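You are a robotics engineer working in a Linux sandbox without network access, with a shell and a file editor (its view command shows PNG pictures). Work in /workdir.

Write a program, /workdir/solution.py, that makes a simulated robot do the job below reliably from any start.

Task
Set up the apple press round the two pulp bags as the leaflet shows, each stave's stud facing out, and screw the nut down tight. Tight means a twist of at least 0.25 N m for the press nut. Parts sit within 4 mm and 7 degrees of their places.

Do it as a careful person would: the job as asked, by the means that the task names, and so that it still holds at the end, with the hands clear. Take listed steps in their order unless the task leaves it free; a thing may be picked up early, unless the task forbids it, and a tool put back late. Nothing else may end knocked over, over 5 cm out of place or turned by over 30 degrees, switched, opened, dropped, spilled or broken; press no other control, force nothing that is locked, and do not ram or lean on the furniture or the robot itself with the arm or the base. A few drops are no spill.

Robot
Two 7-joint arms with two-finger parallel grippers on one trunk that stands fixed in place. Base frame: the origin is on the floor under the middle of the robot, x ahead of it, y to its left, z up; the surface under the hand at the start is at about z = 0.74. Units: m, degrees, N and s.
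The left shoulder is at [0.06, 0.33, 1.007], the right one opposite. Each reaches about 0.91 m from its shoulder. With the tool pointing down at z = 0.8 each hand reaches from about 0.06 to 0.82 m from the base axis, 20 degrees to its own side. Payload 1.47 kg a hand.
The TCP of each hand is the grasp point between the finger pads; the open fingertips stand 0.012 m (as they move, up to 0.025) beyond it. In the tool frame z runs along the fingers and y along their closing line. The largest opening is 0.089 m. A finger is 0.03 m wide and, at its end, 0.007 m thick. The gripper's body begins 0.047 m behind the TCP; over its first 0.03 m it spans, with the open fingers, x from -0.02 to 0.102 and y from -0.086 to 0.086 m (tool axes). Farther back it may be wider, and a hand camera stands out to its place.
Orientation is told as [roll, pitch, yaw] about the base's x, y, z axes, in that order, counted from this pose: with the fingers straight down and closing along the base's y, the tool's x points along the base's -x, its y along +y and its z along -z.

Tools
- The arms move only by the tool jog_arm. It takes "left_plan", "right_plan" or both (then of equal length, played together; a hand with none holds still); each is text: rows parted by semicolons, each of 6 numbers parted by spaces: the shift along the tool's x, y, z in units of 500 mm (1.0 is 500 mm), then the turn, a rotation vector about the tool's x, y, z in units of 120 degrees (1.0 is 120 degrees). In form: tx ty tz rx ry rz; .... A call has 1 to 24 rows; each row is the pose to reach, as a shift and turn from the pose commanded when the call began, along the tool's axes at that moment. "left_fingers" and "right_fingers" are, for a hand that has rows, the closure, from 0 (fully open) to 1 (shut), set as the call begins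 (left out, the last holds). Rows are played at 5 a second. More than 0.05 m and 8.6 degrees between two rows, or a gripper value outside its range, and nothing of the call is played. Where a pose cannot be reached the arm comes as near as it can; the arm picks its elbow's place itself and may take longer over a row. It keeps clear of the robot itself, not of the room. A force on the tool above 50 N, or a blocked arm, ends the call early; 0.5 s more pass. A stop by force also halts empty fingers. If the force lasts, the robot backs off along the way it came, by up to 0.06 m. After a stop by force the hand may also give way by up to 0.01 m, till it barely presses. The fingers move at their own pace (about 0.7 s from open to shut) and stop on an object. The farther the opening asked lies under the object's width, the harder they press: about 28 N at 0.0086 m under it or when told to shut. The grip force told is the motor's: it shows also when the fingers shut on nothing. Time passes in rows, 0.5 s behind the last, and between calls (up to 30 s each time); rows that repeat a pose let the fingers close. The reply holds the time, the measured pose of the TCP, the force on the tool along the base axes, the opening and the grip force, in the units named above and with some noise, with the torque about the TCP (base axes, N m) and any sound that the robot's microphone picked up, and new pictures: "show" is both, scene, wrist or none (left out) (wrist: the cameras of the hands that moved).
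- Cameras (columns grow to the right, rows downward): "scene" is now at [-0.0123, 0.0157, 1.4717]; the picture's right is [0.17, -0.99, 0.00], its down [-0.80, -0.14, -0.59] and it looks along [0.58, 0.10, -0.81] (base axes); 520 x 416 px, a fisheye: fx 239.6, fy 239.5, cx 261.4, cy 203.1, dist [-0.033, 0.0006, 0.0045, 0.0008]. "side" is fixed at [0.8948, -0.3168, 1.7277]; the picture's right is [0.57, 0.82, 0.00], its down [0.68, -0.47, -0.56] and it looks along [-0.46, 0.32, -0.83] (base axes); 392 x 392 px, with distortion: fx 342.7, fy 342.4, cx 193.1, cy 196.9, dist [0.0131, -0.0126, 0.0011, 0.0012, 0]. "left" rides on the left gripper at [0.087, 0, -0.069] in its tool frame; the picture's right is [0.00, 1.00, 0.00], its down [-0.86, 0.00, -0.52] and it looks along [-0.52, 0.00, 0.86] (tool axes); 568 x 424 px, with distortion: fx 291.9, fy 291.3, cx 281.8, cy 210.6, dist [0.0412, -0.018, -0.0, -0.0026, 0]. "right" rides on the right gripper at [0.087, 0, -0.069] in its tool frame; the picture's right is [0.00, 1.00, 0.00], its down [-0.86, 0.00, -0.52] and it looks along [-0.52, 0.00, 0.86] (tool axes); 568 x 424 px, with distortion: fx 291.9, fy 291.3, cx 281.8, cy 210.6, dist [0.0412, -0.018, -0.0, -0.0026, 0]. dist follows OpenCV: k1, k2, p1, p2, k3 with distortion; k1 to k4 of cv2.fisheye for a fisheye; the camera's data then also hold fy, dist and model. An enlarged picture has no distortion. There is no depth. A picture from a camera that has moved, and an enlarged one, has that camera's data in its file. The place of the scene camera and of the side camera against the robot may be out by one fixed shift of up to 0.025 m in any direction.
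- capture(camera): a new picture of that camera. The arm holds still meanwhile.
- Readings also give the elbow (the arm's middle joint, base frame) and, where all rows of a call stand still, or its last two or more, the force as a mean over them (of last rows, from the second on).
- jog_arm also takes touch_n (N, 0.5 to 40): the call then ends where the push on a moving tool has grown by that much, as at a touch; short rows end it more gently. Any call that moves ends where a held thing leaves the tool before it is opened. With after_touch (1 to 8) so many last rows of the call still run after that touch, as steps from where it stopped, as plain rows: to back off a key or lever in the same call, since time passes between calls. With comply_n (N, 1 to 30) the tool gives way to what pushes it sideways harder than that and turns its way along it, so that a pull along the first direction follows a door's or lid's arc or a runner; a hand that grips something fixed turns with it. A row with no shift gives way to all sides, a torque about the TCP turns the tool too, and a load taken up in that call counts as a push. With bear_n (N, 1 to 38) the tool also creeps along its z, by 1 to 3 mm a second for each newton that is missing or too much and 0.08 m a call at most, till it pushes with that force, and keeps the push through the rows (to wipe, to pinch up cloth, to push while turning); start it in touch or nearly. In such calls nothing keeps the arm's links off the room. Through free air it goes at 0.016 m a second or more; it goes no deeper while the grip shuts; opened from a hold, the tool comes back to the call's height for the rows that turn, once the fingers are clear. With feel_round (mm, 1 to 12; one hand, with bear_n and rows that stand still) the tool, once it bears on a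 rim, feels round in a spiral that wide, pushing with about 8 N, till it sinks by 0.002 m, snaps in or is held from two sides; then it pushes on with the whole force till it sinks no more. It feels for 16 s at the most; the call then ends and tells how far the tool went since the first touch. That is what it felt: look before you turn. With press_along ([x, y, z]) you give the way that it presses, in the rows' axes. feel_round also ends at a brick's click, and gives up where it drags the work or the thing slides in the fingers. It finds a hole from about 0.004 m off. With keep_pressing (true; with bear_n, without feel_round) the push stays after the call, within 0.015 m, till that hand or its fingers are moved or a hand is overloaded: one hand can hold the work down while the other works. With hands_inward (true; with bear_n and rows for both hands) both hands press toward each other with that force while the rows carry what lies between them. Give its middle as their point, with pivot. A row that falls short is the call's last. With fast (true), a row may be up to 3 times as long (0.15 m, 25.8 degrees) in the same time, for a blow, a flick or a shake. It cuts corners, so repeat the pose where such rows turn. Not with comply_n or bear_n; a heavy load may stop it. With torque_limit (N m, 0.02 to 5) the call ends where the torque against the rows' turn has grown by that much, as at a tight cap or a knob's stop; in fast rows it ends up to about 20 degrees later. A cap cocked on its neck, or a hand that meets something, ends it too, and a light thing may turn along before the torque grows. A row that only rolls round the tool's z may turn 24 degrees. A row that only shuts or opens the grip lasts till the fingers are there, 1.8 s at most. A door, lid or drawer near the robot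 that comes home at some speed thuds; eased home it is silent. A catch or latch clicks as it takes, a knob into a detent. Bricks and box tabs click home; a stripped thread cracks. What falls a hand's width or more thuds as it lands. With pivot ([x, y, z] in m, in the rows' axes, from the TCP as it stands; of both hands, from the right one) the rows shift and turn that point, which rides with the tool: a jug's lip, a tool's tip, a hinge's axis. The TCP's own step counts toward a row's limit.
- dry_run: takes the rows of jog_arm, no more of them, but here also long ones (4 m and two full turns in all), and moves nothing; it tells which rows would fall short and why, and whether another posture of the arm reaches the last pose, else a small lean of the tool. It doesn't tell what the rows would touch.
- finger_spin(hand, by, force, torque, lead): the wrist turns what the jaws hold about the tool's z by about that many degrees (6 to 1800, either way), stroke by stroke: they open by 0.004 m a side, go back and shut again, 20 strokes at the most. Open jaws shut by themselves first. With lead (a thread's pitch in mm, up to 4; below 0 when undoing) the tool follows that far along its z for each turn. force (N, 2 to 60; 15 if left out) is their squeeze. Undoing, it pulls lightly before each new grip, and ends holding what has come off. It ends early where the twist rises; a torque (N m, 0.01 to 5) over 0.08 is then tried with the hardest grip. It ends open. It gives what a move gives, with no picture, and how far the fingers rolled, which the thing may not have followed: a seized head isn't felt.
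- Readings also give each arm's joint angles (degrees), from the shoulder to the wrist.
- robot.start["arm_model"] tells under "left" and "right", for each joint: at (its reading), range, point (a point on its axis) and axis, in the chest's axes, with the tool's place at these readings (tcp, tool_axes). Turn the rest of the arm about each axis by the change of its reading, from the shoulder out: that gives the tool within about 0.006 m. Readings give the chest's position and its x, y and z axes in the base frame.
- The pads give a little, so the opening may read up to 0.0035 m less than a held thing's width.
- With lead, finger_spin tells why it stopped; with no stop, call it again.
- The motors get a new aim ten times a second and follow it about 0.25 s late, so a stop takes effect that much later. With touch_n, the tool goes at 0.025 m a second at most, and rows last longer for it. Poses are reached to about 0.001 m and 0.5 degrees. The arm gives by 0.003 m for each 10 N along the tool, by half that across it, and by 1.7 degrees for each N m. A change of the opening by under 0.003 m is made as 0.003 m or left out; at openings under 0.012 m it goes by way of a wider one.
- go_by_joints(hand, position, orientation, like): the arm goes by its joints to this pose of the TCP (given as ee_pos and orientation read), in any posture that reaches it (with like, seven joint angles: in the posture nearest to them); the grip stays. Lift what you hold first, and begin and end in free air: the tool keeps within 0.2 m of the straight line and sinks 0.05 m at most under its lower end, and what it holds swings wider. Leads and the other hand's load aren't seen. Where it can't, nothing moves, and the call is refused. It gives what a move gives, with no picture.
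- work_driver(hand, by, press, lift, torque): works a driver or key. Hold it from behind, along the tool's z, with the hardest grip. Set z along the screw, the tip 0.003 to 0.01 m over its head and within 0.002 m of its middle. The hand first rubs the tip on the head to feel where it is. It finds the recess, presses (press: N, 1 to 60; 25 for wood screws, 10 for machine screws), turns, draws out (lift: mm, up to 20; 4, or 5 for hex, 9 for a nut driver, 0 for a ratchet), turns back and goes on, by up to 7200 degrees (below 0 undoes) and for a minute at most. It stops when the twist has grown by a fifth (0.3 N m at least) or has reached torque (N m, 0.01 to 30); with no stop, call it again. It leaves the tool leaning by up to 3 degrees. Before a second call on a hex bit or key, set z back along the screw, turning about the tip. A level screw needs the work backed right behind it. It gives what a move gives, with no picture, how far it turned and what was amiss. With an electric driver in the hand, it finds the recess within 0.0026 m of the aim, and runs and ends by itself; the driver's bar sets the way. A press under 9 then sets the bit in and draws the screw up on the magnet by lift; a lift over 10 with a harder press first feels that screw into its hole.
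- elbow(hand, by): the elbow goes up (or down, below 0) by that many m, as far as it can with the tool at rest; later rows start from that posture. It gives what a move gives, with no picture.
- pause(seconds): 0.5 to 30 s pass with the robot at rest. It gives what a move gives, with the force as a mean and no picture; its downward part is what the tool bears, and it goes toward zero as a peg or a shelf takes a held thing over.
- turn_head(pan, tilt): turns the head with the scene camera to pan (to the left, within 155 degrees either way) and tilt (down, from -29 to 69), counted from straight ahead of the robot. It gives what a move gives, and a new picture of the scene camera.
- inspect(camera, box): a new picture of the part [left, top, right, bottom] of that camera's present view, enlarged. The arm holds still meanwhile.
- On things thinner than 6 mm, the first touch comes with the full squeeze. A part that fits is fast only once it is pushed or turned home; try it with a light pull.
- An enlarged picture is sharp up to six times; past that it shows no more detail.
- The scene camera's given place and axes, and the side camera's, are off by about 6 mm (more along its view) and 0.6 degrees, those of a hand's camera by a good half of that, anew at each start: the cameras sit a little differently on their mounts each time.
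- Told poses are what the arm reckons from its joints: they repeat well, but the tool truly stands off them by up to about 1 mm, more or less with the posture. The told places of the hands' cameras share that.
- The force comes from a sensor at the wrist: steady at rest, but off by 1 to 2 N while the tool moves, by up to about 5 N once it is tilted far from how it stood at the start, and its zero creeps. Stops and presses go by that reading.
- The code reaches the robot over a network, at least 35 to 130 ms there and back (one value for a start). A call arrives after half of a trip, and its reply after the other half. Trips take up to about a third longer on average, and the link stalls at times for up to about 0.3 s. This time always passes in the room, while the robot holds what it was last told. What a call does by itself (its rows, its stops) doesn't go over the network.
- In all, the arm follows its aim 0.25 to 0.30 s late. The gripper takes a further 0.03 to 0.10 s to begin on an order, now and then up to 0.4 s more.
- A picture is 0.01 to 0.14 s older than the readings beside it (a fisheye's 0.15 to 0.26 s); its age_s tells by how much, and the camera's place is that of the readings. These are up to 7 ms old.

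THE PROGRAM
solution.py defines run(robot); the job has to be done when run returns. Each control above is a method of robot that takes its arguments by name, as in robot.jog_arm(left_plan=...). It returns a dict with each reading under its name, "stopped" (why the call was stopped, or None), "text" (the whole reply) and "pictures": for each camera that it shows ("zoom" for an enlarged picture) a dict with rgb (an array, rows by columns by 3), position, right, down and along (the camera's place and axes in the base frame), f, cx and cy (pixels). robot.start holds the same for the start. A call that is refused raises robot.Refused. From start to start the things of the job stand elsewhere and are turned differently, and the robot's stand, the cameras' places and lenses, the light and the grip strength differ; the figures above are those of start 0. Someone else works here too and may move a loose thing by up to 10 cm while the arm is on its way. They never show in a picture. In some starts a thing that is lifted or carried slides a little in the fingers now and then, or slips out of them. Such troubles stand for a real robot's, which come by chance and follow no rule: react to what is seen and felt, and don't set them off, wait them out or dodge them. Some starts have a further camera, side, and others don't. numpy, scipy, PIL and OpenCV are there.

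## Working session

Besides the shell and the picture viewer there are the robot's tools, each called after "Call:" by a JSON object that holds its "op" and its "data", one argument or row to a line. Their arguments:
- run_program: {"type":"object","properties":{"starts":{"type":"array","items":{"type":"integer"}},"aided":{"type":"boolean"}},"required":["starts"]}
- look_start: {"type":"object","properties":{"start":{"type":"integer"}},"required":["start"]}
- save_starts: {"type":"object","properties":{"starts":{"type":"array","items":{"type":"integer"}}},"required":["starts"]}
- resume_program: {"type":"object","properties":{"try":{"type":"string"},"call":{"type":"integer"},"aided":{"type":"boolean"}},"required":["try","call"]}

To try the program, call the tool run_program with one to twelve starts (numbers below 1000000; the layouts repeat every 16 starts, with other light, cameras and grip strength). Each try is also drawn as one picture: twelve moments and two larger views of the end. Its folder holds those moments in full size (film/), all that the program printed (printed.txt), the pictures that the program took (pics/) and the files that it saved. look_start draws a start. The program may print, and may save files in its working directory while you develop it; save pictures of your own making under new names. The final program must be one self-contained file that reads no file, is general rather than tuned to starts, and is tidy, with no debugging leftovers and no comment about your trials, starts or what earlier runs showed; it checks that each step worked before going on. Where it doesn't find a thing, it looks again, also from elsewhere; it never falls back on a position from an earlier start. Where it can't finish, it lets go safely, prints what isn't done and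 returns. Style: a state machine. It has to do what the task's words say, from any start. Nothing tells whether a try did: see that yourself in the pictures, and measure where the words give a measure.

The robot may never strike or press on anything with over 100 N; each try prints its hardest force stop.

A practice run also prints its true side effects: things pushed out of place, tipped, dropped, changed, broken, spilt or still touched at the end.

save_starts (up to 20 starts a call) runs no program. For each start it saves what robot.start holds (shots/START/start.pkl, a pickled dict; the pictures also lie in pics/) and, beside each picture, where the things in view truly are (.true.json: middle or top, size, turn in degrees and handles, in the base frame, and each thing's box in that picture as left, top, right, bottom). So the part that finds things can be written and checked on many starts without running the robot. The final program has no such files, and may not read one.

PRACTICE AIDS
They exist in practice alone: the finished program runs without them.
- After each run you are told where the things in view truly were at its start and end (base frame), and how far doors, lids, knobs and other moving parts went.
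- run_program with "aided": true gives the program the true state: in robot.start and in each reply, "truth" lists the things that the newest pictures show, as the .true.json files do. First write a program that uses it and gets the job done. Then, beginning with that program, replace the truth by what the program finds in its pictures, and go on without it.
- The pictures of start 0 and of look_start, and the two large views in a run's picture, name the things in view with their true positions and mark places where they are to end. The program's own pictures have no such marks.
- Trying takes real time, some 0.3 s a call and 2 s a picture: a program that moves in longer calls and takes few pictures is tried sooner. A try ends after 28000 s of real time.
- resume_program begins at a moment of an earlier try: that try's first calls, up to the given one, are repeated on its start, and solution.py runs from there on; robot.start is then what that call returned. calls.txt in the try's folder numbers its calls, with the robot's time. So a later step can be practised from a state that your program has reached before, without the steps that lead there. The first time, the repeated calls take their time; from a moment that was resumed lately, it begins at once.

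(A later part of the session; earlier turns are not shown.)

```bash
cd /workdir; cat src/i_job.py
```

```text
# ---------------------------------------------------------------- the job

# Where the left camera looks from and at, counted from the press, and how it is turned; the right one mirrors it.
CLOSE_STATIONS = [((-0.03, 0.10, 0.33), 180), ((0.02, 0.06, 0.36), 70), ((-0.16, -0.04, 0.31), 220)]
WIDE_STATIONS = [((-0.15, 0.12, 0.43), (-0.18, 0.12, 0)), ((-0.04, 0.30, 0.43), (-0.06, 0.30, 0)),
                 ((0.12, 0.16, 0.43), (0.05, 0.18, 0)), ((0.02, 0.24, 0.43), (0.18, 0.16, 0)),
                 ((0.10, 0.50, 0.43), (0.08, 0.42, 0)), ((-0.15, 0.50, 0.43), (-0.18, 0.43, 0))]
SETBACKS_IN_A_ROW, MOST_VISITS = 18, 10
HOOP_WEIGHT, STAVE_SPREAD = 2.6, 1.7 * MM
TRUINGS, UPRIGHT = 3, 4 * MM
TIGHT, MOST_STROKES, NUT_CLEARANCE = 0.45, 24, 72 * MM
SNUG, NUT_GRIP, NUT_DOWN = 0.25, (0, 0, 223 * MM), 196 * MM


class State(enum.Enum):
    """Each state is run by the job's method of that name, which gives the next one."""

    FIND_PRESS = enum.auto()
    CALIBRATE = enum.auto()
    SURVEY = enum.auto()
    RELOCATE = enum.auto()
    CHOOSE = enum.auto()
    LOOK = enum.auto()
    PICK = enum.auto()
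    DRAG = enum.auto()
    CARRY = enum.auto()
    INSPECT = enum.auto()
    HAND_OVER = enum.auto()
    LINE_UP = enum.auto()
    SEAT = enum.auto()
    VERIFY = enum.auto()
    SET_DOWN = enum.auto()
    TRUE_UP = enum.auto()
    SCREW = enum.auto()
    REGRIP = enum.auto()
    TIGHTEN = enum.auto()
    CHECK_NUT = enum.auto()
    RECOVER = enum.auto()
    FINISH = enum.auto()
    DONE = enum.auto()


class Job:
    """The state machine. A state that fails raises a Setback, which leads to RECOVER."""

    def __init__(self, robot):
        self.bench = Bench()
        self.arms = left, right = Arm(robot, 'left', self.bench), Arm(robot, 'right', self.bench)
        left.other, right.other = right, left
        self.planner = Planner(self.bench, self.arms)
        self.seats, self.plan, self.unsure_spot, self.doubted, self.idle = [], None, None, None, None
        self.setbacks = self.surveys = self.parts_seen = self.strokes = 0
        self.calibrated = self.relocated = self.tight = False
        self.truings = TRUINGS

    def run(self, state=State.FIND_PRESS):
        visits = collections.Counter()
        while state is not State.DONE:
            state = state if self.setbacks <= SETBACKS_IN_A_ROW else State.FINISH
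            stage = state, self.setbacks, self.strokes, sum(len(seats) for _, seats in self.open_steps())
            visits[stage] += 1
            try:
                if visits[stage] > MOST_VISITS:
                    raise Setback('this leads nowhere')
                state = getattr(self, state.name.lower())()
            except Setback as setback:
                print(f'{state.name}: {setback}')
                state, self.setbacks = State.RECOVER, self.setbacks + 1

    @property
    def holder(self):
        return next((arm for arm in self.arms if arm.held), None)

    def open_steps(self):
        """The leaflet's steps that are still to do, each with the seats that are left."""
        filled = [(part.kind, part.seat) for part in self.bench.parts]
        steps = [(kind, [seat for seat in seats if (kind, seat) not in filled]) for kind, seats in STEPS]
        return [(kind, seats) for kind, seats in steps if seats]

    def park(self):
        """Sends both arms home, beginning with one that has a way."""
        with contextlib.suppress(Setback):
            self.arms[0].go_home()
        for arm in self.arms[::-1]:
            arm.go_home()

    def sidestep(self):
        """A shift of the cameras that differs from each look round to the next."""
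        self.surveys += 1
        return turn(Z, 137 * self.surveys)[:3, :3] @ [0.06, 0, -0.03] * (self.surveys > 2)

    def press_views(self, arm, aside=0):
        middle, mirror = self.bench.press.pose[:3, 3], np.array([1, arm.sign, 1])
        arm.ready_to_look()
        return [arm.picture(middle + 0.07 * Z, 0.125) for eye, yaw in CLOSE_STATIONS
                if arm.aim(middle + mirror * np.add(eye, aside), middle + 0.07 * Z, arm.sign * yaw)]

    def wide_views(self, arm, aside):
        middle, mirror = self.bench.press.pose[:3, 3], np.array([1, arm.sign, 1])
        return [arm.picture() for eye, target in WIDE_STATIONS
                if arm.aim(middle + mirror * (eye + aside), middle + mirror * (target + aside * [1, 1, 0]), 180)]

    def near_views(self, spot, aside):
        arm = self.arms[int(spot[1] < self.bench.press.pose[1, 3])]
        arm.ready_to_look()
        spot = np.array([*spot[:2], TABLE + 0.02])
        return [arm.picture() for offset in level(circle(0.11, 3, 180), 0.36)
                if arm.aim(spot + offset * [1, arm.sign, 1] + aside, spot, 180)]

    def closer_looks(self, arm, part):
        """Views of a part on the press: first one from where the hand is, then that with two more from aside."""
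        views = [arm.picture(part.middle, part.shape.radius + 0.02)]
        yield views
        for sight in level(circle(0.35, 2, 90), 1):
            with contextlib.suppress(NoWay):
                arm.look(part.middle, [sight], 0.26)
                views.append(arm.picture(part.middle, part.shape.radius + 0.03))
        yield views

    def search(self, views, middle, reach):
        self.bench.survey(views, middle[:2] - reach, middle[:2] + reach)

    # ------------------------------------------------------------ finding things

    def find_press(self):
        self.park()
        aside, views = self.sidestep(), []
        for arm in self.arms:
            arm.ready_to_look()
            if not arm.aim(aside + [0.40, arm.sign * 0.28, 1.2], aside * [2, 3, 0] + [0.52, arm.sign * 0.03, TABLE], 180):
                raise Setback(f'the {arm.side} arm cannot look over the bench')
            views.append(arm.picture())
            arm.camera.learn_colours(views[-1:])
        self.bench.find_press(views)
        return State.CALIBRATE

    def calibrate(self):
        """Measures the press and the cameras' mounts from many sides, and finds all the other things."""
        middle, aside, close, wide = self.bench.press.pose[:3, 3], self.sidestep(), [], []
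        for arm in self.arms[::-1]:
            close += self.press_views(arm, aside * [0.5, 0.5, -0.5])
            wide += self.wide_views(arm, aside)
        self.bench.press.pose, quality = calibrate(self.bench.press.pose, close + wide)
        if quality < 0.7 - 0.04 * self.setbacks:
            raise Setback('the pictures of the press base do not agree')
        for arm in self.arms:
            arm.camera.learn_colours([view for view in wide if view.camera is arm.camera])
        self.search(wide, middle + 0.03 * X, [0.38, 0.7])
        self.calibrated, self.parts_seen = True, len(self.bench.parts)
        return State.CHOOSE

    def survey(self):
        """Looks round the spot that is in doubt; over the whole bench if there is none or that doesn't help."""
        spot, self.unsure_spot, aside = self.unsure_spot, None, self.sidestep()
        if spot is not None:
            self.search(self.near_views(spot, aside / 2), spot, 0.24)
            return State.SURVEY if len(self.bench.parts) < self.parts_seen else State.CHOOSE
        close, wide = [], []
        for arm in self.arms:
            close += self.press_views(arm)
            wide += self.wide_views(arm, aside)
        self.bench.find_press(close)
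        self.search(wide, self.bench.press.pose[:3, 3] + 0.03 * X, [0.38, 0.7])
        self.parts_seen = len(self.bench.parts)
        return State.CHOOSE

    def relocate(self):
        """Finds the press again with the free hand's camera."""
        self.plan, self.relocated = None, True
        self.bench.find_press(self.press_views(self.holder.other))
        return State.CARRY

    # ------------------------------------------------------------ taking a part

    def choose(self):
        """Plans to take a part for the next step; else to draw one clear, or to lay aside what is next to one."""
        kind, self.seats = next(iter(self.open_steps()), (NUTS, []))
        parts = self.bench.strays()[:1] or (self.bench.loose(kind) if self.seats else self.bench.of(NUTS))
        if parts and parts[0].kind is not kind:
            kind, self.seats = parts[0].kind, []
        if not parts:
            raise Setback(f'no {kind.name} is in sight')
        if self.needs_truing(kind) and not self.bench.strays():
            return State.TRUE_UP
        self.plan = self.planner.pick(parts, self.seats)[1] or self.planner.drag(parts, self.seats)[1]
        if not self.plan:
            self.plan, self.seats = self.planner.pick(self.bench.neighbours(parts), [])[1], []
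        if not self.plan:
            raise Setback(f'no {kind.name} can be reached')
        return State.LOOK

    def look(self):
        """Measures the chosen part from above it."""
        arm, part, tool, posture, way, opening = self.plan[:6]
        arm.other.go_home()
        if arm.opening > opening + 3 * MM:
            arm.fingers(opening)
        arm.travel(way[:1], postures=[posture])
        before, view = part.pose, arm.picture(part.middle, part.shape.radius + 0.035)
        if not self.bench.refit(part, [view], MARGINS[-1 if self.setbacks else 1]):
            raise Setback(f'the {part.kind.name} is not where it was')
        distance, angle = apart(part.pose @ inverse(before) @ tool, tool)
        if distance > 12 * MM or angle > 12:
            return State.CHOOSE
        if isinstance(self.plan, Drag):
            return State.DRAG
        posture = arm.trace([tool], arm.joints)
        found = posture is not None and self.planner.approach(arm, part, self.plan.grasp, posture)
        if not found:
            raise Setback(f'the {part.kind.name} has less room than it seemed')
        self.plan = found[1]
        return State.PICK

    def pick(self):
        arm, part, _, _, way, opening, grasp = self.plan
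        if arm.ease_in(way, opening) > 2.5 * MM:
            raise Setback(f'the fingers met something on their way to the {part.kind.name}')
        self.bench.vacated.append(part.middle[:2])
        part.pose, self.idle = part.pose @ grasp.roll, arm.wrench
        arm.grip(part, grasp.width)
        if part.seat is not None:
            return State.SCREW
        arm.leave()
        if part.kind is HOOPS:
            arm.measure_load(arm.picture(part.middle, part.shape.radius + 0.04))
        return State.CARRY

    def drag(self):
        arm, part, tool, _, way, opening, by = self.plan
        arm.ease_in(way, opening)
        if not arm.feel(raised(tool, -0.01), 3, 2 * MM):
            raise Setback(f'the fingers found no {part.kind.name} to draw')
        arm.play([arm.tool, *line(arm.tool, shift(by) @ arm.tool, 5 * MM)], bear_n=6)
        part.pose = shift(by) @ part.pose
        arm.leave()
        self.unsure_spot, self.setbacks = part.middle, self.setbacks + 1
        return State.SURVEY

    # ------------------------------------------------------------ bringing it to its seat

    def carry(self):
        """Decides how the part in hand gets to a seat."""
        arm, self.plan = self.holder, None
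        part = arm.held
        if self.seats and not self.needs_truing(part.kind):
            self.plan = self.planner.seating(arm, part.kind, arm.hold, arm.width, self.seats, part)[1]
            if self.plan:
                return State.INSPECT if part.kind is STAVES and not part.stud_seen else State.LINE_UP
        if self.seats and part.kind is STAVES:
            self.plan = self.planner.hand_over(arm, self.seats)[1]
        return State.HAND_OVER if self.plan else State.SET_DOWN

    def check_stave(self, view):
        """Measures the stave in hand and looks for its stud; tells whether that is where it was taken to be."""
        arm = self.holder
        arm.measure_load(view)
        before = arm.held.pose
        find_stud(arm.held, [view], [arm.body], resting=False)
        arm.take(arm.held, arm.width)
        return apart(before, arm.held.pose)[1] < 90

    def inspect(self):
        """Shows the other camera the face of the stave that is likeliest to have the stud."""
        arm, self.plan = self.holder, None
        stave, other = arm.held, arm.other
        other.go_home()
        spots = self.planner.meeting_spots(other)
        facing = [2 * (1 - unit(other.chain.points[1] + 0.3 * X - T[:3, 3]) @ T[:3, 0]) for T in spots]
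        arm.travel([T @ inverse(arm.hold) for T in spots], facing + np.sin(np.arange(len(spots)) * self.setbacks))
        sights = unit([(1, y, z) for y in (0, 0.6, -0.6) for z in (0.6, 0, -0.6)]) @ stave.pose[:3, :3].T
        studs = place(inverse(arm.tool) @ stave.pose, [STUD, STUD * [1, 1, -1]])
        hidden = [arm.body[0].hides(place(inverse(arm.tool), stave.middle + 0.2 * sight), studs) @ [3, 0.5]
                  for sight in sights]
        other.look(stave.middle, sights, 0.2, np.array(hidden))
        self.check_stave(other.picture(stave.middle, 0.07))
        if not stave.stud_seen:
            raise Setback('the stud was not on the side that was looked at')
        return State.CARRY

    def hand_over(self):
        giver, stave, tool, posture, grasp, taker_posture = self.plan
        taker, opening = giver.other, grasp.width + 2 * PASSING_SLACK
        if not giver.is_at(tool):
            taker.go_home()
            giver.travel([tool], postures=[posture])
        if abs(taker.opening - opening) > 0.03:
            taker.fingers(opening)
        stand_off = backed(stave.pose @ grasp.pose, STAND_OFF)
        taker.travel([stand_off], postures=[taker.trace([stand_off], taker_posture)])
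        if not self.check_stave(taker.picture(stave.middle, 0.07)):
            return State.CARRY
        if not stave.stud_seen:
            return State.INSPECT
        tool = stave.pose @ grasp.pose
        if not can_pass(inverse(giver.hold), giver.width, grasp) or apart(backed(tool, STAND_OFF), stand_off)[0] > 0.02:
            raise Setback('the stave has slid in the fingers')
        if taker.ease_in([backed(tool, STAND_OFF / 2), tool], opening) > 2.5 * MM:
            raise Setback('the fingers met something on their way to the stave')
        taker.grip(stave, grasp.width)
        giver.fingers(giver.width + 2 * PASSING_SLACK)
        giver.move(backed(giver.tool, STAND_OFF))
        return State.CARRY

    def side_view(self, arm):
        """The other camera's view of the press and the load over it, shifted to show the press where it is."""
        other, target = arm.other, arm.held.middle - 0.04 * Z
        sights = np.vstack([level(circle(1, 12, heading(arm.tool)), height) for height in (0.7, 1.2)])
        other.look(target, sights, 0.27, 4 * abs(sights @ arm.tool[:3, 0]) + 2 * (sights @ arm.tool[:3, 0] < -0.1))
        view = other.picture(target, 0.11)
        if (shown := self.bench.press_as_shown(view, [arm.body])) is not None:
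            view.tool = self.bench.press.pose @ inverse(shown) @ view.tool
        return view

    def line_up(self):
        """Brings the part over its seat, and measures both in one picture."""
        arm, part, _, posture, _, _, T = self.plan
        kind = part.kind
        arm.other.go_home()
        for halt in kind.halts:
            over = raised(self.bench.press.pose @ T @ shift(kind.entry), halt) @ inverse(arm.hold)
            arm.travel([over], postures=[arm.trace([over], posture)])
            view = arm.picture((part.middle + place(raised(self.bench.press.pose @ T, halt), kind.shape.middle)) / 2,
                               max(kind.shape.radius + 0.04, 0.085))
            before, fit = part.pose, arm.measure_load(view)
        if kind is HOOPS and apart(before, part.pose)[1] > 5:
            raise Setback('the hoop has turned in the fingers, and may have knocked the staves')
        if (press := self.bench.press_as_shown(view)) is not None:
            self.bench.move_press(press)
        elif not self.relocated:
            return State.RELOCATE
        if kind is HOOPS:
            arm.measure_load(view, self.side_view(arm))
        if kind is STAVES and part is not self.doubted and has_slid(before, fit, view):
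            self.doubted, part.stud_seen = part, False
            return State.INSPECT
        tool = raised(self.bench.press.pose @ T @ inverse(arm.hold), kind.drop)
        if Mover(arm.width, self.bench.bodies(part)).room(tool, MM) < 0:
            raise Setback(f'the {kind.name} has slid too far in the fingers')
        return State.SEAT

    def lower(self, goal):
        """Lowers the part in hand by feel; tells whether it has come to rest."""
        arm = self.holder
        tool = goal @ inverse(arm.hold)
        if arm.held.kind is HOOPS:
            return arm.settle(goal, HOOP_WEIGHT)
        if arm.held.kind is STAVES:
            # The studs reach only just under the hoop, so each stave is stood against its socket's outer wall.
            outer = shift(STAVE_SPREAD * goal[:3, 0]) @ tool
            return arm.feel(raised(outer, -5 * MM), 5, 4 * MM, [raised(tool, 9 * MM), raised(outer, 5 * MM)])
        return arm.feel(raised(tool, -5 * MM), 5, 4 * MM)

    def seat(self):
        """Lowers the part into its seat, feeling round for a hole where it stops short, and lets go of it."""
        arm, part, _, _, opening, seat, T = self.plan
        kind, goal = part.kind, self.bench.press.pose @ T
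        arm.move(raised(goal @ inverse(arm.hold), kind.entry[2]), speed=0.08)
        self.idle, self.relocated = arm.wrench, False
        at_rest = self.lower(goal)
        if kind in (STAVES, BRIDGES, WASHERS) and (part.pose - goal)[2, 3] > kind.leeway:
            arm.play([arm.tool] * 2, bear_n=8, feel_round=3)
            note('   round', mm(inverse(goal) @ part.pose), arm.wrench)
            if kind is STAVES and (part.pose - goal)[2, 3] < kind.leeway:
                at_rest = self.lower(part.pose)
        height = (part.pose - goal)[2, 3]
        if not at_rest or height > kind.leeway:
            arm.move(raised(arm.tool, kind.entry[2] - height), speed=0.08)
            part.stud_seen = False
            raise Setback(f'the {kind.name} stopped {height / MM:.0f} mm over its seat')
        part.seat = seat
        if kind is NUTS:
            return State.SCREW
        arm.release(opening)
        part.pose = goal
        arm.leave()
        return State.VERIFY

    def verify(self):
        """Checks that the part has stayed in its seat."""
        arm, part = self.plan[:2]
        for views in self.closer_looks(arm, part):
            if self.bench.is_seated(part, views):
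                break
        else:
            part.seat = None
            raise Setback(f'the {part.kind.name} does not sit right')
        if part.kind is STAVES and stud_mark(part.pose, views, self.bench.bodies(part)) < BRASS:
            part.seat, part.stud_seen = None, False
            find_stud(part, views, self.bench.bodies(part))
            raise Setback('the stave does not have its stud out')
        self.plan, self.setbacks, self.truings = None, 0, TRUINGS * (part.kind is not PLATES)
        return State.CHOOSE

    def set_down(self):
        """Lays the part in hand on a free spot."""
        arm = self.holder
        self.setbacks += 1
        self.plan = self.planner.clearing(arm, self.seats)[1]
        if not self.plan:
            raise Setback(f'there is no free spot for the {arm.held.kind.name}')
        _, part, tool, posture, opening = self.plan[:5]
        arm.other.go_home()
        arm.travel([raised(tool, 0.03)], postures=[arm.trace([raised(tool, 0.03)], posture)])
        arm.feel(raised(tool, TABLE - tool[2, 3]), 5)
        arm.release(opening)
        arm.leave()
        self.plan, self.unsure_spot = None, part.middle
        return State.SURVEY

    # ------------------------------------------------------------ keeping the staves upright

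    def needs_truing(self, kind):
        """Whether the staves are still to be checked; the hoop and the half plates only fit if none leans."""
        return kind in (HOOPS, PLATES) and self.seats and self.truings

    def true_up(self):
        """Looks at the staves from all round, and pushes those that lean upright."""
        arm = self.arms[self.truings % 2]
        views = self.press_views(arm, (TRUINGS - self.truings) * np.array([0.02, 0.02, 0]))
        leans = {stave: self.bench.lean(stave, views) for stave in self.bench.seated(STAVES)}
        note('   leans', np.array([np.nan if lean is None else lean for lean in leans.values()]) / MM, _truth(arm))
        for stave, lean in leans.items():
            if lean is None:
                stave.seat = None
                raise Setback('a stave has left its socket')
        leaning = [stave for stave, lean in leans.items() if abs(lean) > UPRIGHT]
        self.truings = self.truings - 1 if leaning else 0
        for stave in leaning:
            with contextlib.suppress(NoWay):
                arm.push_upright(stave, np.sign(leans[stave]))
        return State.CHOOSE

    # ------------------------------------------------------------ screwing the nut down

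    def screw(self):
        """Turns the nut by half a turn about the spindle; in small steps from where the twist rises."""
        arm, press, start = self.holder, self.bench.press.pose, self.holder.tool
        rows = [press @ turn(Z, -angle) @ inverse(press) @ start for angle in np.linspace(0, 180, 24)[1:]]
        if arm.play(rows, bear_n=3, torque_limit=SNUG) or (arm.wrench - self.idle)[5] > SNUG / 2:
            note('   snug', -heading(arm.tool @ inverse(start)), arm.tool[:3, 3] / MM, arm.wrench, arm.opening / MM)
            return State.TIGHTEN
        note('   stroke', (arm.held.pose[2, 3] - TABLE) / MM, arm.tool[:3, 3] / MM, arm.wrench, arm.opening / MM)
        self.bench.move_press(shift(*(arm.tool - rows[-1])[:2, 3] / 2, 0) @ press)
        return State.REGRIP

    def tighten(self):
        """Turns the nut on in small steps, reading the twist at rest."""
        arm = self.holder
        for _ in range(12):
            twist = (arm.nudge(arm.tool @ turn(Z, 6)) - self.idle)[5]
            note('   creep', heading(arm.tool), arm.tool[:3, 3] / MM, arm.wrench, arm.opening / MM, twist)
            if twist > TIGHT:
                return State.CHECK_NUT
        return State.REGRIP

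    def regrip(self):
        """Opens the fingers clear of the nut's wings, goes back by half a turn and takes it again."""
        arm, nut = self.holder, self.holder.held
        self.strokes += 1
        if self.strokes > MOST_STROKES:
            return State.FINISH
        arm.release(NUT_CLEARANCE)
        upright = frame(place(self.bench.press.pose, NUT_GRIP), arm.tool[:3, 1], -Z)
        arm.play([arm.tool @ inverse(T) for T in STROKE[1:]])
        arm.move(upright @ inverse(STROKE[-1]))
        self.idle = arm.wrench
        arm.grip(nut, arm.width)
        return State.SCREW

    def check_nut(self):
        """Lets go of the nut, and sees whether it has come down on to the washer."""
        arm, nut = self.holder, self.holder.held
        arm.release(NUT_CLEARANCE)
        arm.leave()
        is_shown = any(self.bench.refit(nut, views, 0) for views in self.closer_looks(arm, nut))
        note('   nut at', (nut.pose[2, 3] - TABLE) / MM, is_shown)
        if is_shown and nut.pose[2, 3] > TABLE + NUT_DOWN:
            raise Setback('the nut is stiff before it is down')
        self.tight = True
        return State.FINISH

    # ------------------------------------------------------------ after a setback, and at the end

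    def recover(self):
        """Gets both hands into free air, and goes on with what is held or with a fresh look."""
        if self.plan:
            self.planner.failed.append(self.plan.tool)
            self.plan, self.unsure_spot = None, self.plan.part.middle
        self.arms[0].call('pause', seconds=0.5)
        self.truings = TRUINGS
        if self.holder and self.holder.held.seat is not None:
            self.holder.release(NUT_CLEARANCE)
        for arm in sorted(self.arms, key=lambda arm: arm.held is not None):
            arm.leave()
        if self.holder or self.setbacks % 3 == 0:
            self.unsure_spot = None
        if self.holder:
            return State.SET_DOWN if self.setbacks % 5 == 0 else State.CARRY
        return State.SURVEY if self.calibrated else State.FIND_PRESS

    def finish(self):
        """Lets go of what is held, gets the hands clear, and tells what isn't done."""
        self.seats = []
        with contextlib.suppress(Setback):
            if self.holder and self.holder.held.seat is not None:
                self.holder.release(NUT_CLEARANCE)
            if self.holder:
                self.set_down()
        with contextlib.suppress(Setback):
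            if arm := self.holder:
                over = shift(*self.planner.free_spots(arm.held)[0] - arm.held.middle[:2], 0) @ arm.tool
                arm.feel(raised(over, TABLE - over[2, 3]), 5, via=[over])
                arm.release(arm.width + 0.01)
        for step in (*(arm.leave for arm in self.arms), self.park):
            with contextlib.suppress(Setback):
                step()
        left = [f'{len(seats)} x {kind.name} not set' for kind, seats in self.open_steps()]
        left += [] if self.tight else ['nut not tight']
        print('Not done: ' + ', '.join(left) + '.' if left else 'The press is set up and the nut is tight.')
        return State.DONE
```

```bash
cd /workdir; cat src/g_arms.py
```

```text
# ---------------------------------------------------------------- the arms

DOWN = pose(np.diag([-1.0, 1.0, -1.0]))
DETOURS = sorted(itertools.product((0, -0.1, -0.2, 0.1), (0, -0.12, 0.12), (0.0, 0.06, 0.14, 0.24)), key=np.linalg.norm)
SIDEWAYS = level(circle(1, 8), 0)
SLIDES = list(itertools.product(np.array([0, 5, 10]) * MM, (0, 4, -4, 8, -8, 13, -13, 20, -20, 29, -29)))
PADS = shift(0, 0, 15 * MM)
FREE, CRUISE = 25 * MM, TABLE + 0.09
EASY_REACH, FULL_REACH = 0.63, 0.645
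GIVE = np.array([0, 0, 0.3 * MM, np.radians(1.7), np.radians(1.7), 0])


class NoWay(Setback):
    """An arm can't go where it is wanted, though it has touched nothing."""


class Chain:
    """An arm's kinematics, worked out for many postures at once (radians)."""

    STIFFNESS = np.array([0.1, 0.1, 1, 0, 0.3, 0, 0.05])

    def __init__(self, start, side):
        model = start['arm_model'][side]
        chest = pose(np.transpose(start['chest axes']), start['chest position'])
        self.tool = chest @ pose(np.transpose(model['tool_axes']), model['tcp'])
        self.at, (self.low, self.high) = np.radians(model['at']), np.radians(model['range']).T
        self.points = np.vstack([place(chest, model['point']), self.tool[:3, 3]])
        self.axes = unit(np.array(model['axis']) @ chest[:3, :3].T)
        self.crosses = np.array([np.cross(np.eye(3), axis) for axis in self.axes])

    def forward(self, q):
        """The tool's poses, and a point on each joint's axis with that axis."""
        angle = (q - self.at)[..., None, None]
        turns = np.eye(3) + np.sin(angle) * self.crosses + (1 - np.cos(angle)) * (self.crosses @ self.crosses)
        tools = np.tile(shift(self.points[0]), (len(q), 1, 1))
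        points, axes = np.empty((2, len(q), 7, 3))
        R, p = tools[:, :3, :3], tools[:, :3, 3]
        for j in range(7):
            points[:, j], axes[:, j] = p, R @ self.axes[j]
            R = R @ turns[:, j]
            p = p + R @ (self.points[j + 1] - self.points[j])
        tools[:, :3, :3], tools[:, :3, 3] = R @ self.tool[:3, :3], p
        return tools, points, axes

    def crowding(self, q):
        """How far each joint is inside the margin at its range's ends, with its sign."""
        return np.maximum(0, q - self.high + 0.45) - np.maximum(0, self.low + 0.45 - q)

    def strain(self, q):
        return (self.STIFFNESS * q ** 2 + 20 * self.crowding(q) ** 2).sum(-1)

    def solve(self, goals, q, steps=30, easily=True):
        """Postures near q for the goals, and whether they reach them; easily means with the wrist near and high."""
        for step in range(steps):
            tools, points, axes = self.forward(q)
            spin = Rotation.from_matrix(goals[:, :3, :3] @ tools[:, :3, :3].transpose(0, 2, 1)).as_rotvec()
            miss = np.hstack([goals[:, :3, 3] - tools[:, :3, 3], 0.3 * spin])
            rates = np.concatenate([np.cross(axes, tools[:, None, :3, 3] - points), 0.3 * axes], 2)
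            late = step >= steps - 6
            ease = (0 if late else -0.3) * (self.STIFFNESS * q + 5 * self.crowding(q))
            square = rates.transpose(0, 2, 1) @ rates + (1e-5 if late else 1e-3) * np.eye(6)
            wanted = miss - np.einsum('nj,njk->nk', ease, rates)
            change = ease + (rates @ np.linalg.solve(square, wanted[..., None]))[..., 0]
            q = q + change / np.maximum(1, abs(change).max(1, keepdims=True) / 0.4)
            q = np.clip(q, self.low + 0.05, self.high - 0.05)
        span = np.linalg.norm(points[:, 5] - points[:, 1], axis=1)
        within = (span < EASY_REACH) & (points[:, 5, 2] > tools[:, 2, 3]) if easily else span < FULL_REACH
        return q, within & (np.linalg.norm(miss, axis=1) < MM)

    def postures(self, goals, near):
        """For each goal the best posture and its cost, which is infinite where it is out of reach."""
        goals = np.array(goals).reshape(-1, 4, 4)
        wrist = goals[:, :3, 3] - 0.2 * goals[:, :3, 2] - self.points[0]
        seeds = np.tile([[0, 0, 0, 1.7, 0, 1.4, roll] for roll in (-2.0, 0, 2.0)] + [near], (len(goals), 1, 1))
        seeds[:, :3, 0] = self.axes[0, 2] * np.arctan2(wrist[:, 1:2], wrist[:, :1])
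        q, reached = self.solve(np.repeat(goals, 4, 0), seeds.reshape(-1, 7))
        cost = np.where(reached, self.strain(q) + 0.15 * abs(q - near).max(1), np.inf).reshape(-1, 4)
        return q.reshape(-1, 4, 7)[np.arange(len(goals)), cost.argmin(1)], cost.min(1)

    def bones(self, q):
        """Points along the middle of the arm from the shoulder to the wrist."""
        points = self.forward(q)[1][:, [1, 3, 4, 6]]
        share = np.arange(0, 1, 0.2)[:, None, None, None]
        return np.concatenate(points[:, :-1] * (1 - share) + points[:, 1:] * share, axis=1)


def line(start, goal, step=0.04, angle=7.5):
    """Poses in even steps on the straight way to the goal."""
    x = untwist(inverse(start) @ goal)
    count = int(max(np.linalg.norm(x[:3]) / step, np.degrees(np.linalg.norm(x[3:])) / angle)) + 1
    return [start @ twist(x * k / count) for k in range(1, count + 1)]


def paced(poses, step=0.045, angle=8.0):
    """Rows along a path that start and end gently."""
    lengths = [max(d / step, a / angle) for d, a in map(apart, poses, poses[1:])]
    marks = np.concatenate([[0], np.cumsum(lengths)])
    rows, done, pace = [], 0.0, 0.0
    while done < marks[-1] - 1e-9:
        pace = min(1.0, pace + 0.4, max(0.08, 0.6 * (marks[-1] - done)))
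        done = min(done + pace, marks[-1])
        k = min(np.searchsorted(marks, done) - 1, len(lengths) - 1)
        rows.append(poses[k] @ twist(untwist(inverse(poses[k]) @ poses[k + 1]) * (done - marks[k]) / lengths[k]))
    return rows + [poses[-1]]


def finely(poses, step=0.006):
    return [poses[0], *joined(*[line(a, b, step, 3) for a, b in zip(poses, poses[1:])])]


class Mover:
    """A gripper at some opening with what it carries, and the things that both have to keep off."""

    def __init__(self, opening, things, load=()):
        self.things, self.moving = things, [(gripper(whole_mm(opening)), np.eye(4)), *load]

    def room(self, tool, within, floor=TABLE):
        """The least room all round at a pose of the tool, up to `within`."""
        for solids, hold in self.moving:
            T = tool @ hold
            within = gap(solids, T, self.things, min(within, place(T, solids.corners)[:, 2].min() - floor))
        return within

    def is_free(self, tool):
        """Whether a pose is in free air, where the arm may move fast and by its joints."""
        return self.room(tool, FREE, CRUISE) >= FREE

    def is_clear(self, path, margin, growth=0.2, floor=TABLE):
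        """Whether a path keeps the margin, or gains on the room at its ends where that is less."""
        ends = [(T[:3, 3], self.room(T, margin, floor)) for T in (path[0], path[-1])]
        for k in sorted(range(len(path)), key=lambda k: (k % 4 != 1, k)):
            need = min(margin, *(room - MM + growth * np.linalg.norm(path[k][:3, 3] - at) for at, room in ends))
            if self.room(path[k], margin, floor) < need:
                return False
        return True

    def ways_out(self, T):
        """Ways from a pose into free air, the plainest first: straight up, or first some other way."""
        if self.is_free(T):
            yield [T]
        aslant = [unit(Z + aside * way) for aside in (0.35, 1, 8) for way in SIDEWAYS]
        for growth, ways in ((0.15, [Z, -T[:3, 2]]), (0, [Z, -T[:3, 2]]), (0.15, aslant), (0, aslant)):
            for way in ways:
                if not self.is_clear([*finely([T, shift(way * 0.024) @ T], 0.004), T], 0.003, growth):
                    continue
                for distance in (0,) if way is Z else (0.03, 0.05, 0.08):
                    bend = shift(way * distance) @ T
                    out = next(filter(self.is_free, (raised(bend, h) for h in np.arange(0, 0.23, 0.015))), None)
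                    if out is not None and self.is_clear(finely([T, bend, out]), 0.003, growth):
                        yield [T, out] if way is Z else [T, bend, out]
                        break


class Arm:
    """One arm with its gripper and camera. It plans its ways round what the bench knows of."""

    def __init__(self, robot, side, bench):
        self.robot, self.side, self.bench = robot, side, bench
        self.sign = 1 if side == 'left' else -1
        self.other = self.held = self.hold = self.width = None
        self.read(robot.start)
        self.chain, self.camera = Chain(robot.start, side), Camera(robot.start['pictures'][side], self.tool)
        self.home = self.camera.aimed((0.36, self.sign * 0.52, 1.17), (0.40, self.sign * 0.48, TABLE), 180)

    def read(self, reply):
        def reading(name):
            return np.array(reply[f'{self.side}_{name}'], float)
        axes = Rotation.from_euler('xyz', reading('orientation'), degrees=True).as_matrix()
        self.tool = pose(axes, reading('ee_pos')) @ DOWN
        self.joints = np.radians(reading('joint angles'))
        self.opening, self.wrench = float(reading('opening')), np.append(reading('contact_force'), reading('moment'))
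        if self.held:
            self.held.pose = self.tool @ self.hold

    def take(self, part, width):
        self.held, self.hold, self.width = part, inverse(self.tool) @ part.pose, width

    def grips(self, width):
        return width - 4.5 * MM < self.opening < width + 3.5 * MM

    def call(self, control, **arguments):
        try:
            reply = getattr(self.robot, control)(**arguments)
        except self.robot.Refused as refusal:
            raise NoWay(f'{control} was refused: {refusal}') from refusal
        self.read(reply)
        self.other.read(reply)
        for arm in (self, self.other):
            if arm.held and arm.opening < 4 * MM:
                lost, arm.held = arm.held, None
                self.bench.parts.remove(lost)
                raise Setback(f'the {lost.kind.name} left the {arm.side} hand')
        return reply

    def play(self, rows, opening=None, **options):
        """Plays poses as rows; tells why they were stopped, if they were."""
        if opening is not None:
            options[f'{self.side}_fingers'] = float(np.clip(1 - opening / FULL_OPENING, 0, 1))
        base = self.tool
        for first in range(0, len(rows), 24):
            steps = [untwist(inverse(base) @ row) / np.repeat([0.5, np.radians(120)], 3)
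                     for row in rows[first:first + 24]]
            options[f'{self.side}_plan'] = ';'.join(' '.join(f'{v:.6f}' for v in step) for step in steps)
            stopped = self.call('jog_arm', **options)['stopped']
            if stopped:
                return stopped
            base = rows[first + len(steps) - 1]
        return None

    def check_free(self, stopped):
        if stopped:
            raise Setback(f'the {self.side} arm was stopped ({stopped})')

    def move(self, *goals, speed=0.2, **options):
        """Moves on straight lines through the goals, in free air."""
        speed = min(speed, self.held.kind.speed) if self.held else speed
        self.check_free(self.play(paced([self.tool, *goals], speed / 5), **options))
        if apart(self.tool, goals[-1])[0] > 6 * MM:
            raise NoWay(f'the {self.side} arm fell short')

    def feel(self, goal, force, step=5 * MM, via=()):
        """Moves slowly towards the goal; tells whether it touched something on the way."""
        legs = itertools.pairwise([self.tool, *via, goal])
        return bool(self.play(joined(*[line(a, b, step, 2) for a, b in legs]), touch_n=force))

    def fingers(self, opening):
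        self.play([self.tool], opening)

    def picture(self, target=None, radius=None):
        """A picture of everything in sight, or an enlarged one of a ball round the target."""
        if target is None:
            taken = self.robot.capture(camera=self.side)['pictures'][self.side]
        else:
            window = self.camera.window(self.tool, target, radius)
            taken = self.robot.inspect(camera=self.side, box=window)['pictures']['zoom']
        return View(taken, self.camera, self.tool, self.opening)

    @property
    def body(self):
        return gripper(whole_mm(self.opening)), self.tool

    def mover(self, opening=None):
        things = self.bench.bodies(self.held) + [self.other.body]
        load = [(self.held.shape, self.hold)] if self.held else []
        return Mover(self.opening if opening is None else opening, things, load)

    def link_room(self, postures, other_posture):
        """The links' room to spare from the things on the bench and, if its posture is given, the other arm."""
        bones = self.chain.bones(postures).reshape(-1, 3)
        rooms = [solids.nearest(place(inverse(T), bones), 0.08) - 0.08
                 for solids, T in self.bench.bodies(self.held, self.other.held)]
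        if other_posture is not None:
            tools = self.chain.forward(postures)[0]
            hands = np.vstack([tools[:, :3, 3] - 0.08 * tools[:, :3, 2], bones])
            rooms.append(np.linalg.norm(hands[:, None] - self.other.chain.bones(other_posture[None])[0], axis=2).min() - 0.15)
        return min([bones[:, 2].min() - CRUISE, *rooms])

    def links_are_free(self, posture, other_posture=None):
        return self.link_room(posture[None], other_posture) >= 0

    def trace(self, poses, posture, easily=False):
        """The posture in which the arm ends if it follows the poses from the given one; None if it can't."""
        for T in poses:
            (posture,), (reached,) = self.chain.solve(T[None], posture[None], 6, easily)
            if not reached:
                return None
        return posture

    def way_out(self, mover, T, posture, easily=True):
        """The first of a mover's ways out that the arm can follow, with its last posture."""
        for way in itertools.islice(mover.ways_out(T), 24):
            if (last := self.trace(way[1:], posture, easily)) is not None:
                return way, last
        return None

    def can_swing(self, mover, first, last):
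        """Whether the even way between two postures is clear, and within the bounds that go_by_joints keeps."""
        postures = np.linspace(first, last, int(abs(last - first).max() / 0.05) + 2)
        path, points, _ = self.chain.forward(postures)
        ends, wrist = path[[0, -1], :3, 3], points[:, 5, 2]
        off_line = np.linalg.norm(path[:, :3, 3] - np.linspace(*ends, len(path)), axis=1).max()
        if off_line > 0.19 or path[:, 2, 3].min() < ends[:, 2].min() - 0.045:
            return False
        if wrist.min() < min(ends[:, 2].min(), wrist[0]) - 0.015:
            return False
        least = min(0, *(self.link_room(end[None], self.other.joints) for end in (first, last))) - 3 * MM
        return (self.link_room(postures, self.other.joints) > max(least, -0.04)
                and mover.is_clear(path, FREE - 2 * MM, 0, CRUISE))

    def route(self, goal, posture):
        """Legs to the goal: a pose each, with a posture where the arm is to go by its joints."""
        mover = self.mover()
        if mover.room(goal, MM) < MM or self.link_room(posture[None], self.other.joints) < -0.02:
            return None
        if abs(posture - self.joints).max() < 0.3 and apart(self.tool, goal)[0] < 0.1:
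            if mover.is_clear(finely([self.tool, goal]), 0.012):
                return [(goal, None)]
        leave, arrive = (self.way_out(mover, *end, easily=False) for end in ((self.tool, self.joints), (goal, posture)))
        if not leave or not arrive:
            return None
        vias = self.vias(mover, leave[1], arrive[1])
        if vias is None:
            return None
        way_out, way_in = ([(T, None) for T in way] for way in (leave[0][1:], arrive[0][-2::-1]))
        return [*way_out, *vias, (arrive[0][-1], arrive[1]), *way_in]

    def vias(self, mover, first, last):
        """Up to two poses, with their postures, by way of which the arm can swing between two postures."""
        if self.can_swing(mover, first, last):
            return []
        halfway = np.linspace(first, last, 9)[[4, 2, 6, 0, 8]]
        vias = np.array([shift(by) @ T for by in DETOURS for T in self.chain.forward(halfway)[0]])
        postures, reached = self.chain.solve(vias, np.tile(halfway, (len(DETOURS), 1)), 10)
        starts, ends = [], []
        for via in zip(vias[reached], postures[reached]):
            if mover.room(via[0], 0.04, CRUISE) >= 0.04 and self.links_are_free(via[1], self.other.joints):
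                from_first, to_last = self.can_swing(mover, first, via[1]), self.can_swing(mover, via[1], last)
                if from_first and to_last:
                    return [via]
                starts += [via] if from_first else []
                ends += [via] if to_last else []
        for one, two in itertools.product(starts[::len(starts) // 6 + 1], ends[::len(ends) // 6 + 1]):
            if self.can_swing(mover, one[1], two[1]):
                return [one, two]
        return None

    def swing(self, goal, posture):
        """Goes evenly by the joints to a posture.

        It takes the same way by rows where the robot refuses that, and with a load that has to go slowly.
        """
        if not self.held or self.held.kind.speed == np.inf:
            angles = Rotation.from_matrix((goal @ DOWN)[:3, :3]).as_euler('xyz', degrees=True)
            with contextlib.suppress(NoWay):
                return self.check_free(self.call('go_by_joints', hand=self.side, position=goal[:3, 3].tolist(),
                                                 orientation=angles.tolist(), like=np.degrees(posture).tolist())['stopped'])
        return self.move(*self.chain.forward(np.linspace(self.joints, posture, 30)[1:-1])[0], goal)

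    def is_at(self, goal):
        distance, angle = apart(self.tool, goal)
        return distance < 2 * MM and angle < 1

    def follow(self, legs):
        for goal, posture in legs:
            if posture is not None:
                self.swing(goal, posture)
            elif not self.is_at(goal):
                self.move(goal, speed=0.12)

    def travel(self, goals, costs=0.0, postures=None):
        """Goes to the easiest of the goals that it can get to, and returns its index."""
        if postures is None:
            postures, strains = self.chain.postures(goals, self.joints)
            costs = costs + strains
        costs = costs + np.zeros(len(goals))
        for k in np.argsort(costs)[:min(10, np.isfinite(costs).sum())]:
            with contextlib.suppress(NoWay):
                if postures[k] is not None and (legs := self.route(goals[k], postures[k])):
                    self.follow(legs)
                    return k
        raise NoWay(f'the {self.side} arm has no clear way')

    def leave(self):
        """Gets out into free air; by feel, upwards and towards the shoulder, where the known things leave no way."""
        with contextlib.suppress(NoWay):
            if found := self.way_out(self.mover(), self.tool, self.joints, easily=False):
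                self.follow([(T, None) for T in found[0]])
                return
        inwards = unit(self.chain.points[1] - self.tool[:3, 3])
        if self.feel(raised(self.tool, 0.05), 12) or self.feel(shift(0.05 * (inwards + Z)) @ self.tool, 12):
            raise Setback(f'the {self.side} hand is caught')

    def ease_in(self, way, opening):
        """Follows a way, by feel where the room gets scarce; tells how far short of its end it stopped."""
        mover, path = self.mover(opening), finely([self.tool, *way], 0.005)
        near = next((k for k, T in enumerate(path) if mover.room(T, 0.012) < 0.012), len(path) - 1)
        if near > 6:
            self.move(*path[1:near], opening=opening)
        elif abs(self.opening - opening) > 3 * MM:
            self.fingers(opening)
        self.play(path[near * (near > 6):], touch_n=6)
        return apart(self.tool, way[-1])[0]

    def nudge(self, goal):
        """Makes a small move, and gives the force and the moment at rest."""
        self.play([goal] * 4)
        return self.wrench

    def settle(self, seat, weight):
        """Lowers the load in small steps on to the very middle of its seat, and lets it turn till that bears it."""
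        unloaded = self.nudge(self.tool) + weight * np.append(Z, np.cross(seat[:3, 3] - self.tool[:3, 3], Z))
        height, touched = 8 * MM, False
        if self.feel(raised(seat, height + MM) @ inverse(self.hold), 3, 3 * MM):
            return False
        goal = raised(seat, height) @ inverse(self.hold)
        for step in range(36):
            load, off = self.nudge(goal) - unloaded, (self.held.pose - seat)[:3, 3]
            note('    settle', off / MM, load, _truth(self))
            touched = touched or load[2] > -0.8 * weight
            if off[2] < -3 * MM:
                break
            if abs(load[2]) < 0.3 * weight and np.linalg.norm(load[3:5]) < 0.025 * weight:
                return True
            if touched:
                goal = self.tool @ twist(((GIVE * load).reshape(2, 3) @ self.tool[:3, :3]).ravel())
            else:
                height -= MM * (height > 3.5 * MM or np.linalg.norm(off[:2]) < 0.5 * MM or step > 14)
                goal = raised(seat, height) @ inverse(self.hold)
        return False

    def push_upright(self, stave, side):
        """Pushes a seated stave's top with the flank of the shut fingers, from outside (side 1) or inside (-1)."""
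        tips = stave.pose @ shift(side * 19.5 * MM, 0, STAVE_HALF - 7 * MM)
        ends = [backed(tips @ T @ DOWN, fingertip(0)) for T in turns(180)]
        starts = [shift(side * 12 * MM * stave.pose[:3, 0]) @ T for T in ends]
        self.leave()
        self.fingers(0)
        mover = Mover(0, self.bench.bodies(stave))
        blocked = [0 if mover.is_clear(finely(way), MM) and mover.room(way[0], MM) > 0 else np.inf for way in zip(starts, ends)]
        k = self.travel([raised(T, 0.035) for T in starts], np.array(blocked))
        if not self.feel(starts[k], 4):
            self.feel(ends[k], 4, 2 * MM)
        self.move(raised(self.tool, 0.035), speed=0.08)

    def grip(self, part, width):
        """Shuts the fingers on a part, which leaves the other hand if that has it."""
        opening = self.opening
        self.fingers(0)
        if not self.grips(width):
            self.fingers(opening)
            raise Setback(f'the {self.side} hand missed the {part.kind.name}')
        self.other.held = None
        self.take(part, width)

    def release(self, opening):
        self.held = None
        self.fingers(opening)

    def measure_load(self, *views):
        """Fits how the held part sits in the fingers, in which it may have slid or turned."""
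        part, closing = self.held, abs(self.hold[1, :3])
        allowed = spread(*4 - 3.2 * closing, *1.5 + 7 * closing)
        blockers = self.bench.bodies(part) + [self.body] * (views[-1].camera is not self.camera)

        def fitted(sunk, turned_by):
            guess = raised(self.tool, -sunk) @ PADS @ turn(Y, turned_by) @ inverse(PADS) @ self.hold
            return Fit(part.shape, guess, views, allowed, blockers=blockers, play=0.15)
        fit = fitted(0, 0)
        if fit.quality < part.kind.sure + 0.2:
            fit = favouring(fit, itertools.starmap(fitted, SLIDES), 0.08)
        if fit.quality < part.kind.sure + 0.05:
            askew = [fit.pose @ turn(Z, angle) for angle in (0, 12, -12)]
            fit = favouring(fit, [Fit(part.shape, T, views, spread(4, 4, 4, 8, 8, 8), blockers=blockers, play=0.15)
                                  for T in askew], 0.12)
        if fit.quality < part.kind.sure - 0.1:
            raise Setback(f'the {part.kind.name} cannot be made out in the {self.side} hand')
        part.pose = fit.pose
        self.take(part, self.width)
        return fit

    @property
    def is_home(self):
        return apart(self.tool, self.home)[0] < 0.11

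    def go_home(self):
        if not self.is_home:
            self.travel([self.home, raised(self.home, 0.08), shift(0.1, 0, 0) @ self.home], np.arange(3))

    def ready_to_look(self):
        self.other.go_home()
        if self.opening < FULL_OPENING - 3 * MM:
            self.leave()
            if self.mover(FULL_OPENING).room(self.tool, 5 * MM) < 5 * MM:
                self.go_home()
            self.fingers(FULL_OPENING)

    def aim(self, eye, target, yaw):
        """Brings the camera to a point, turned by about yaw; tells whether it could get there."""
        asides = np.array([0, 30, -30, 60, -60, 120, -120, 180])
        try:
            self.travel([self.camera.aimed(eye, target, yaw + aside) for aside in asides], abs(asides) / 20)
        except NoWay:
            return False
        return True

    def look(self, target, sights, distance, costs=0.0):
        """Turns the camera to a target along any of the lines of sight, which point away from it."""
        eyes = [target + distance * unit(sight) for sight in sights]
        goals = [self.camera.aimed(eye, target, yaw) for eye in eyes for yaw in range(0, 360, 30)]
        mover = self.mover()
        blocked = [0 if mover.is_free(goal) else np.inf for goal in goals]
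        return self.travel(goals, np.repeat(costs + np.zeros(len(sights)), 12) + blocked) // 12
```

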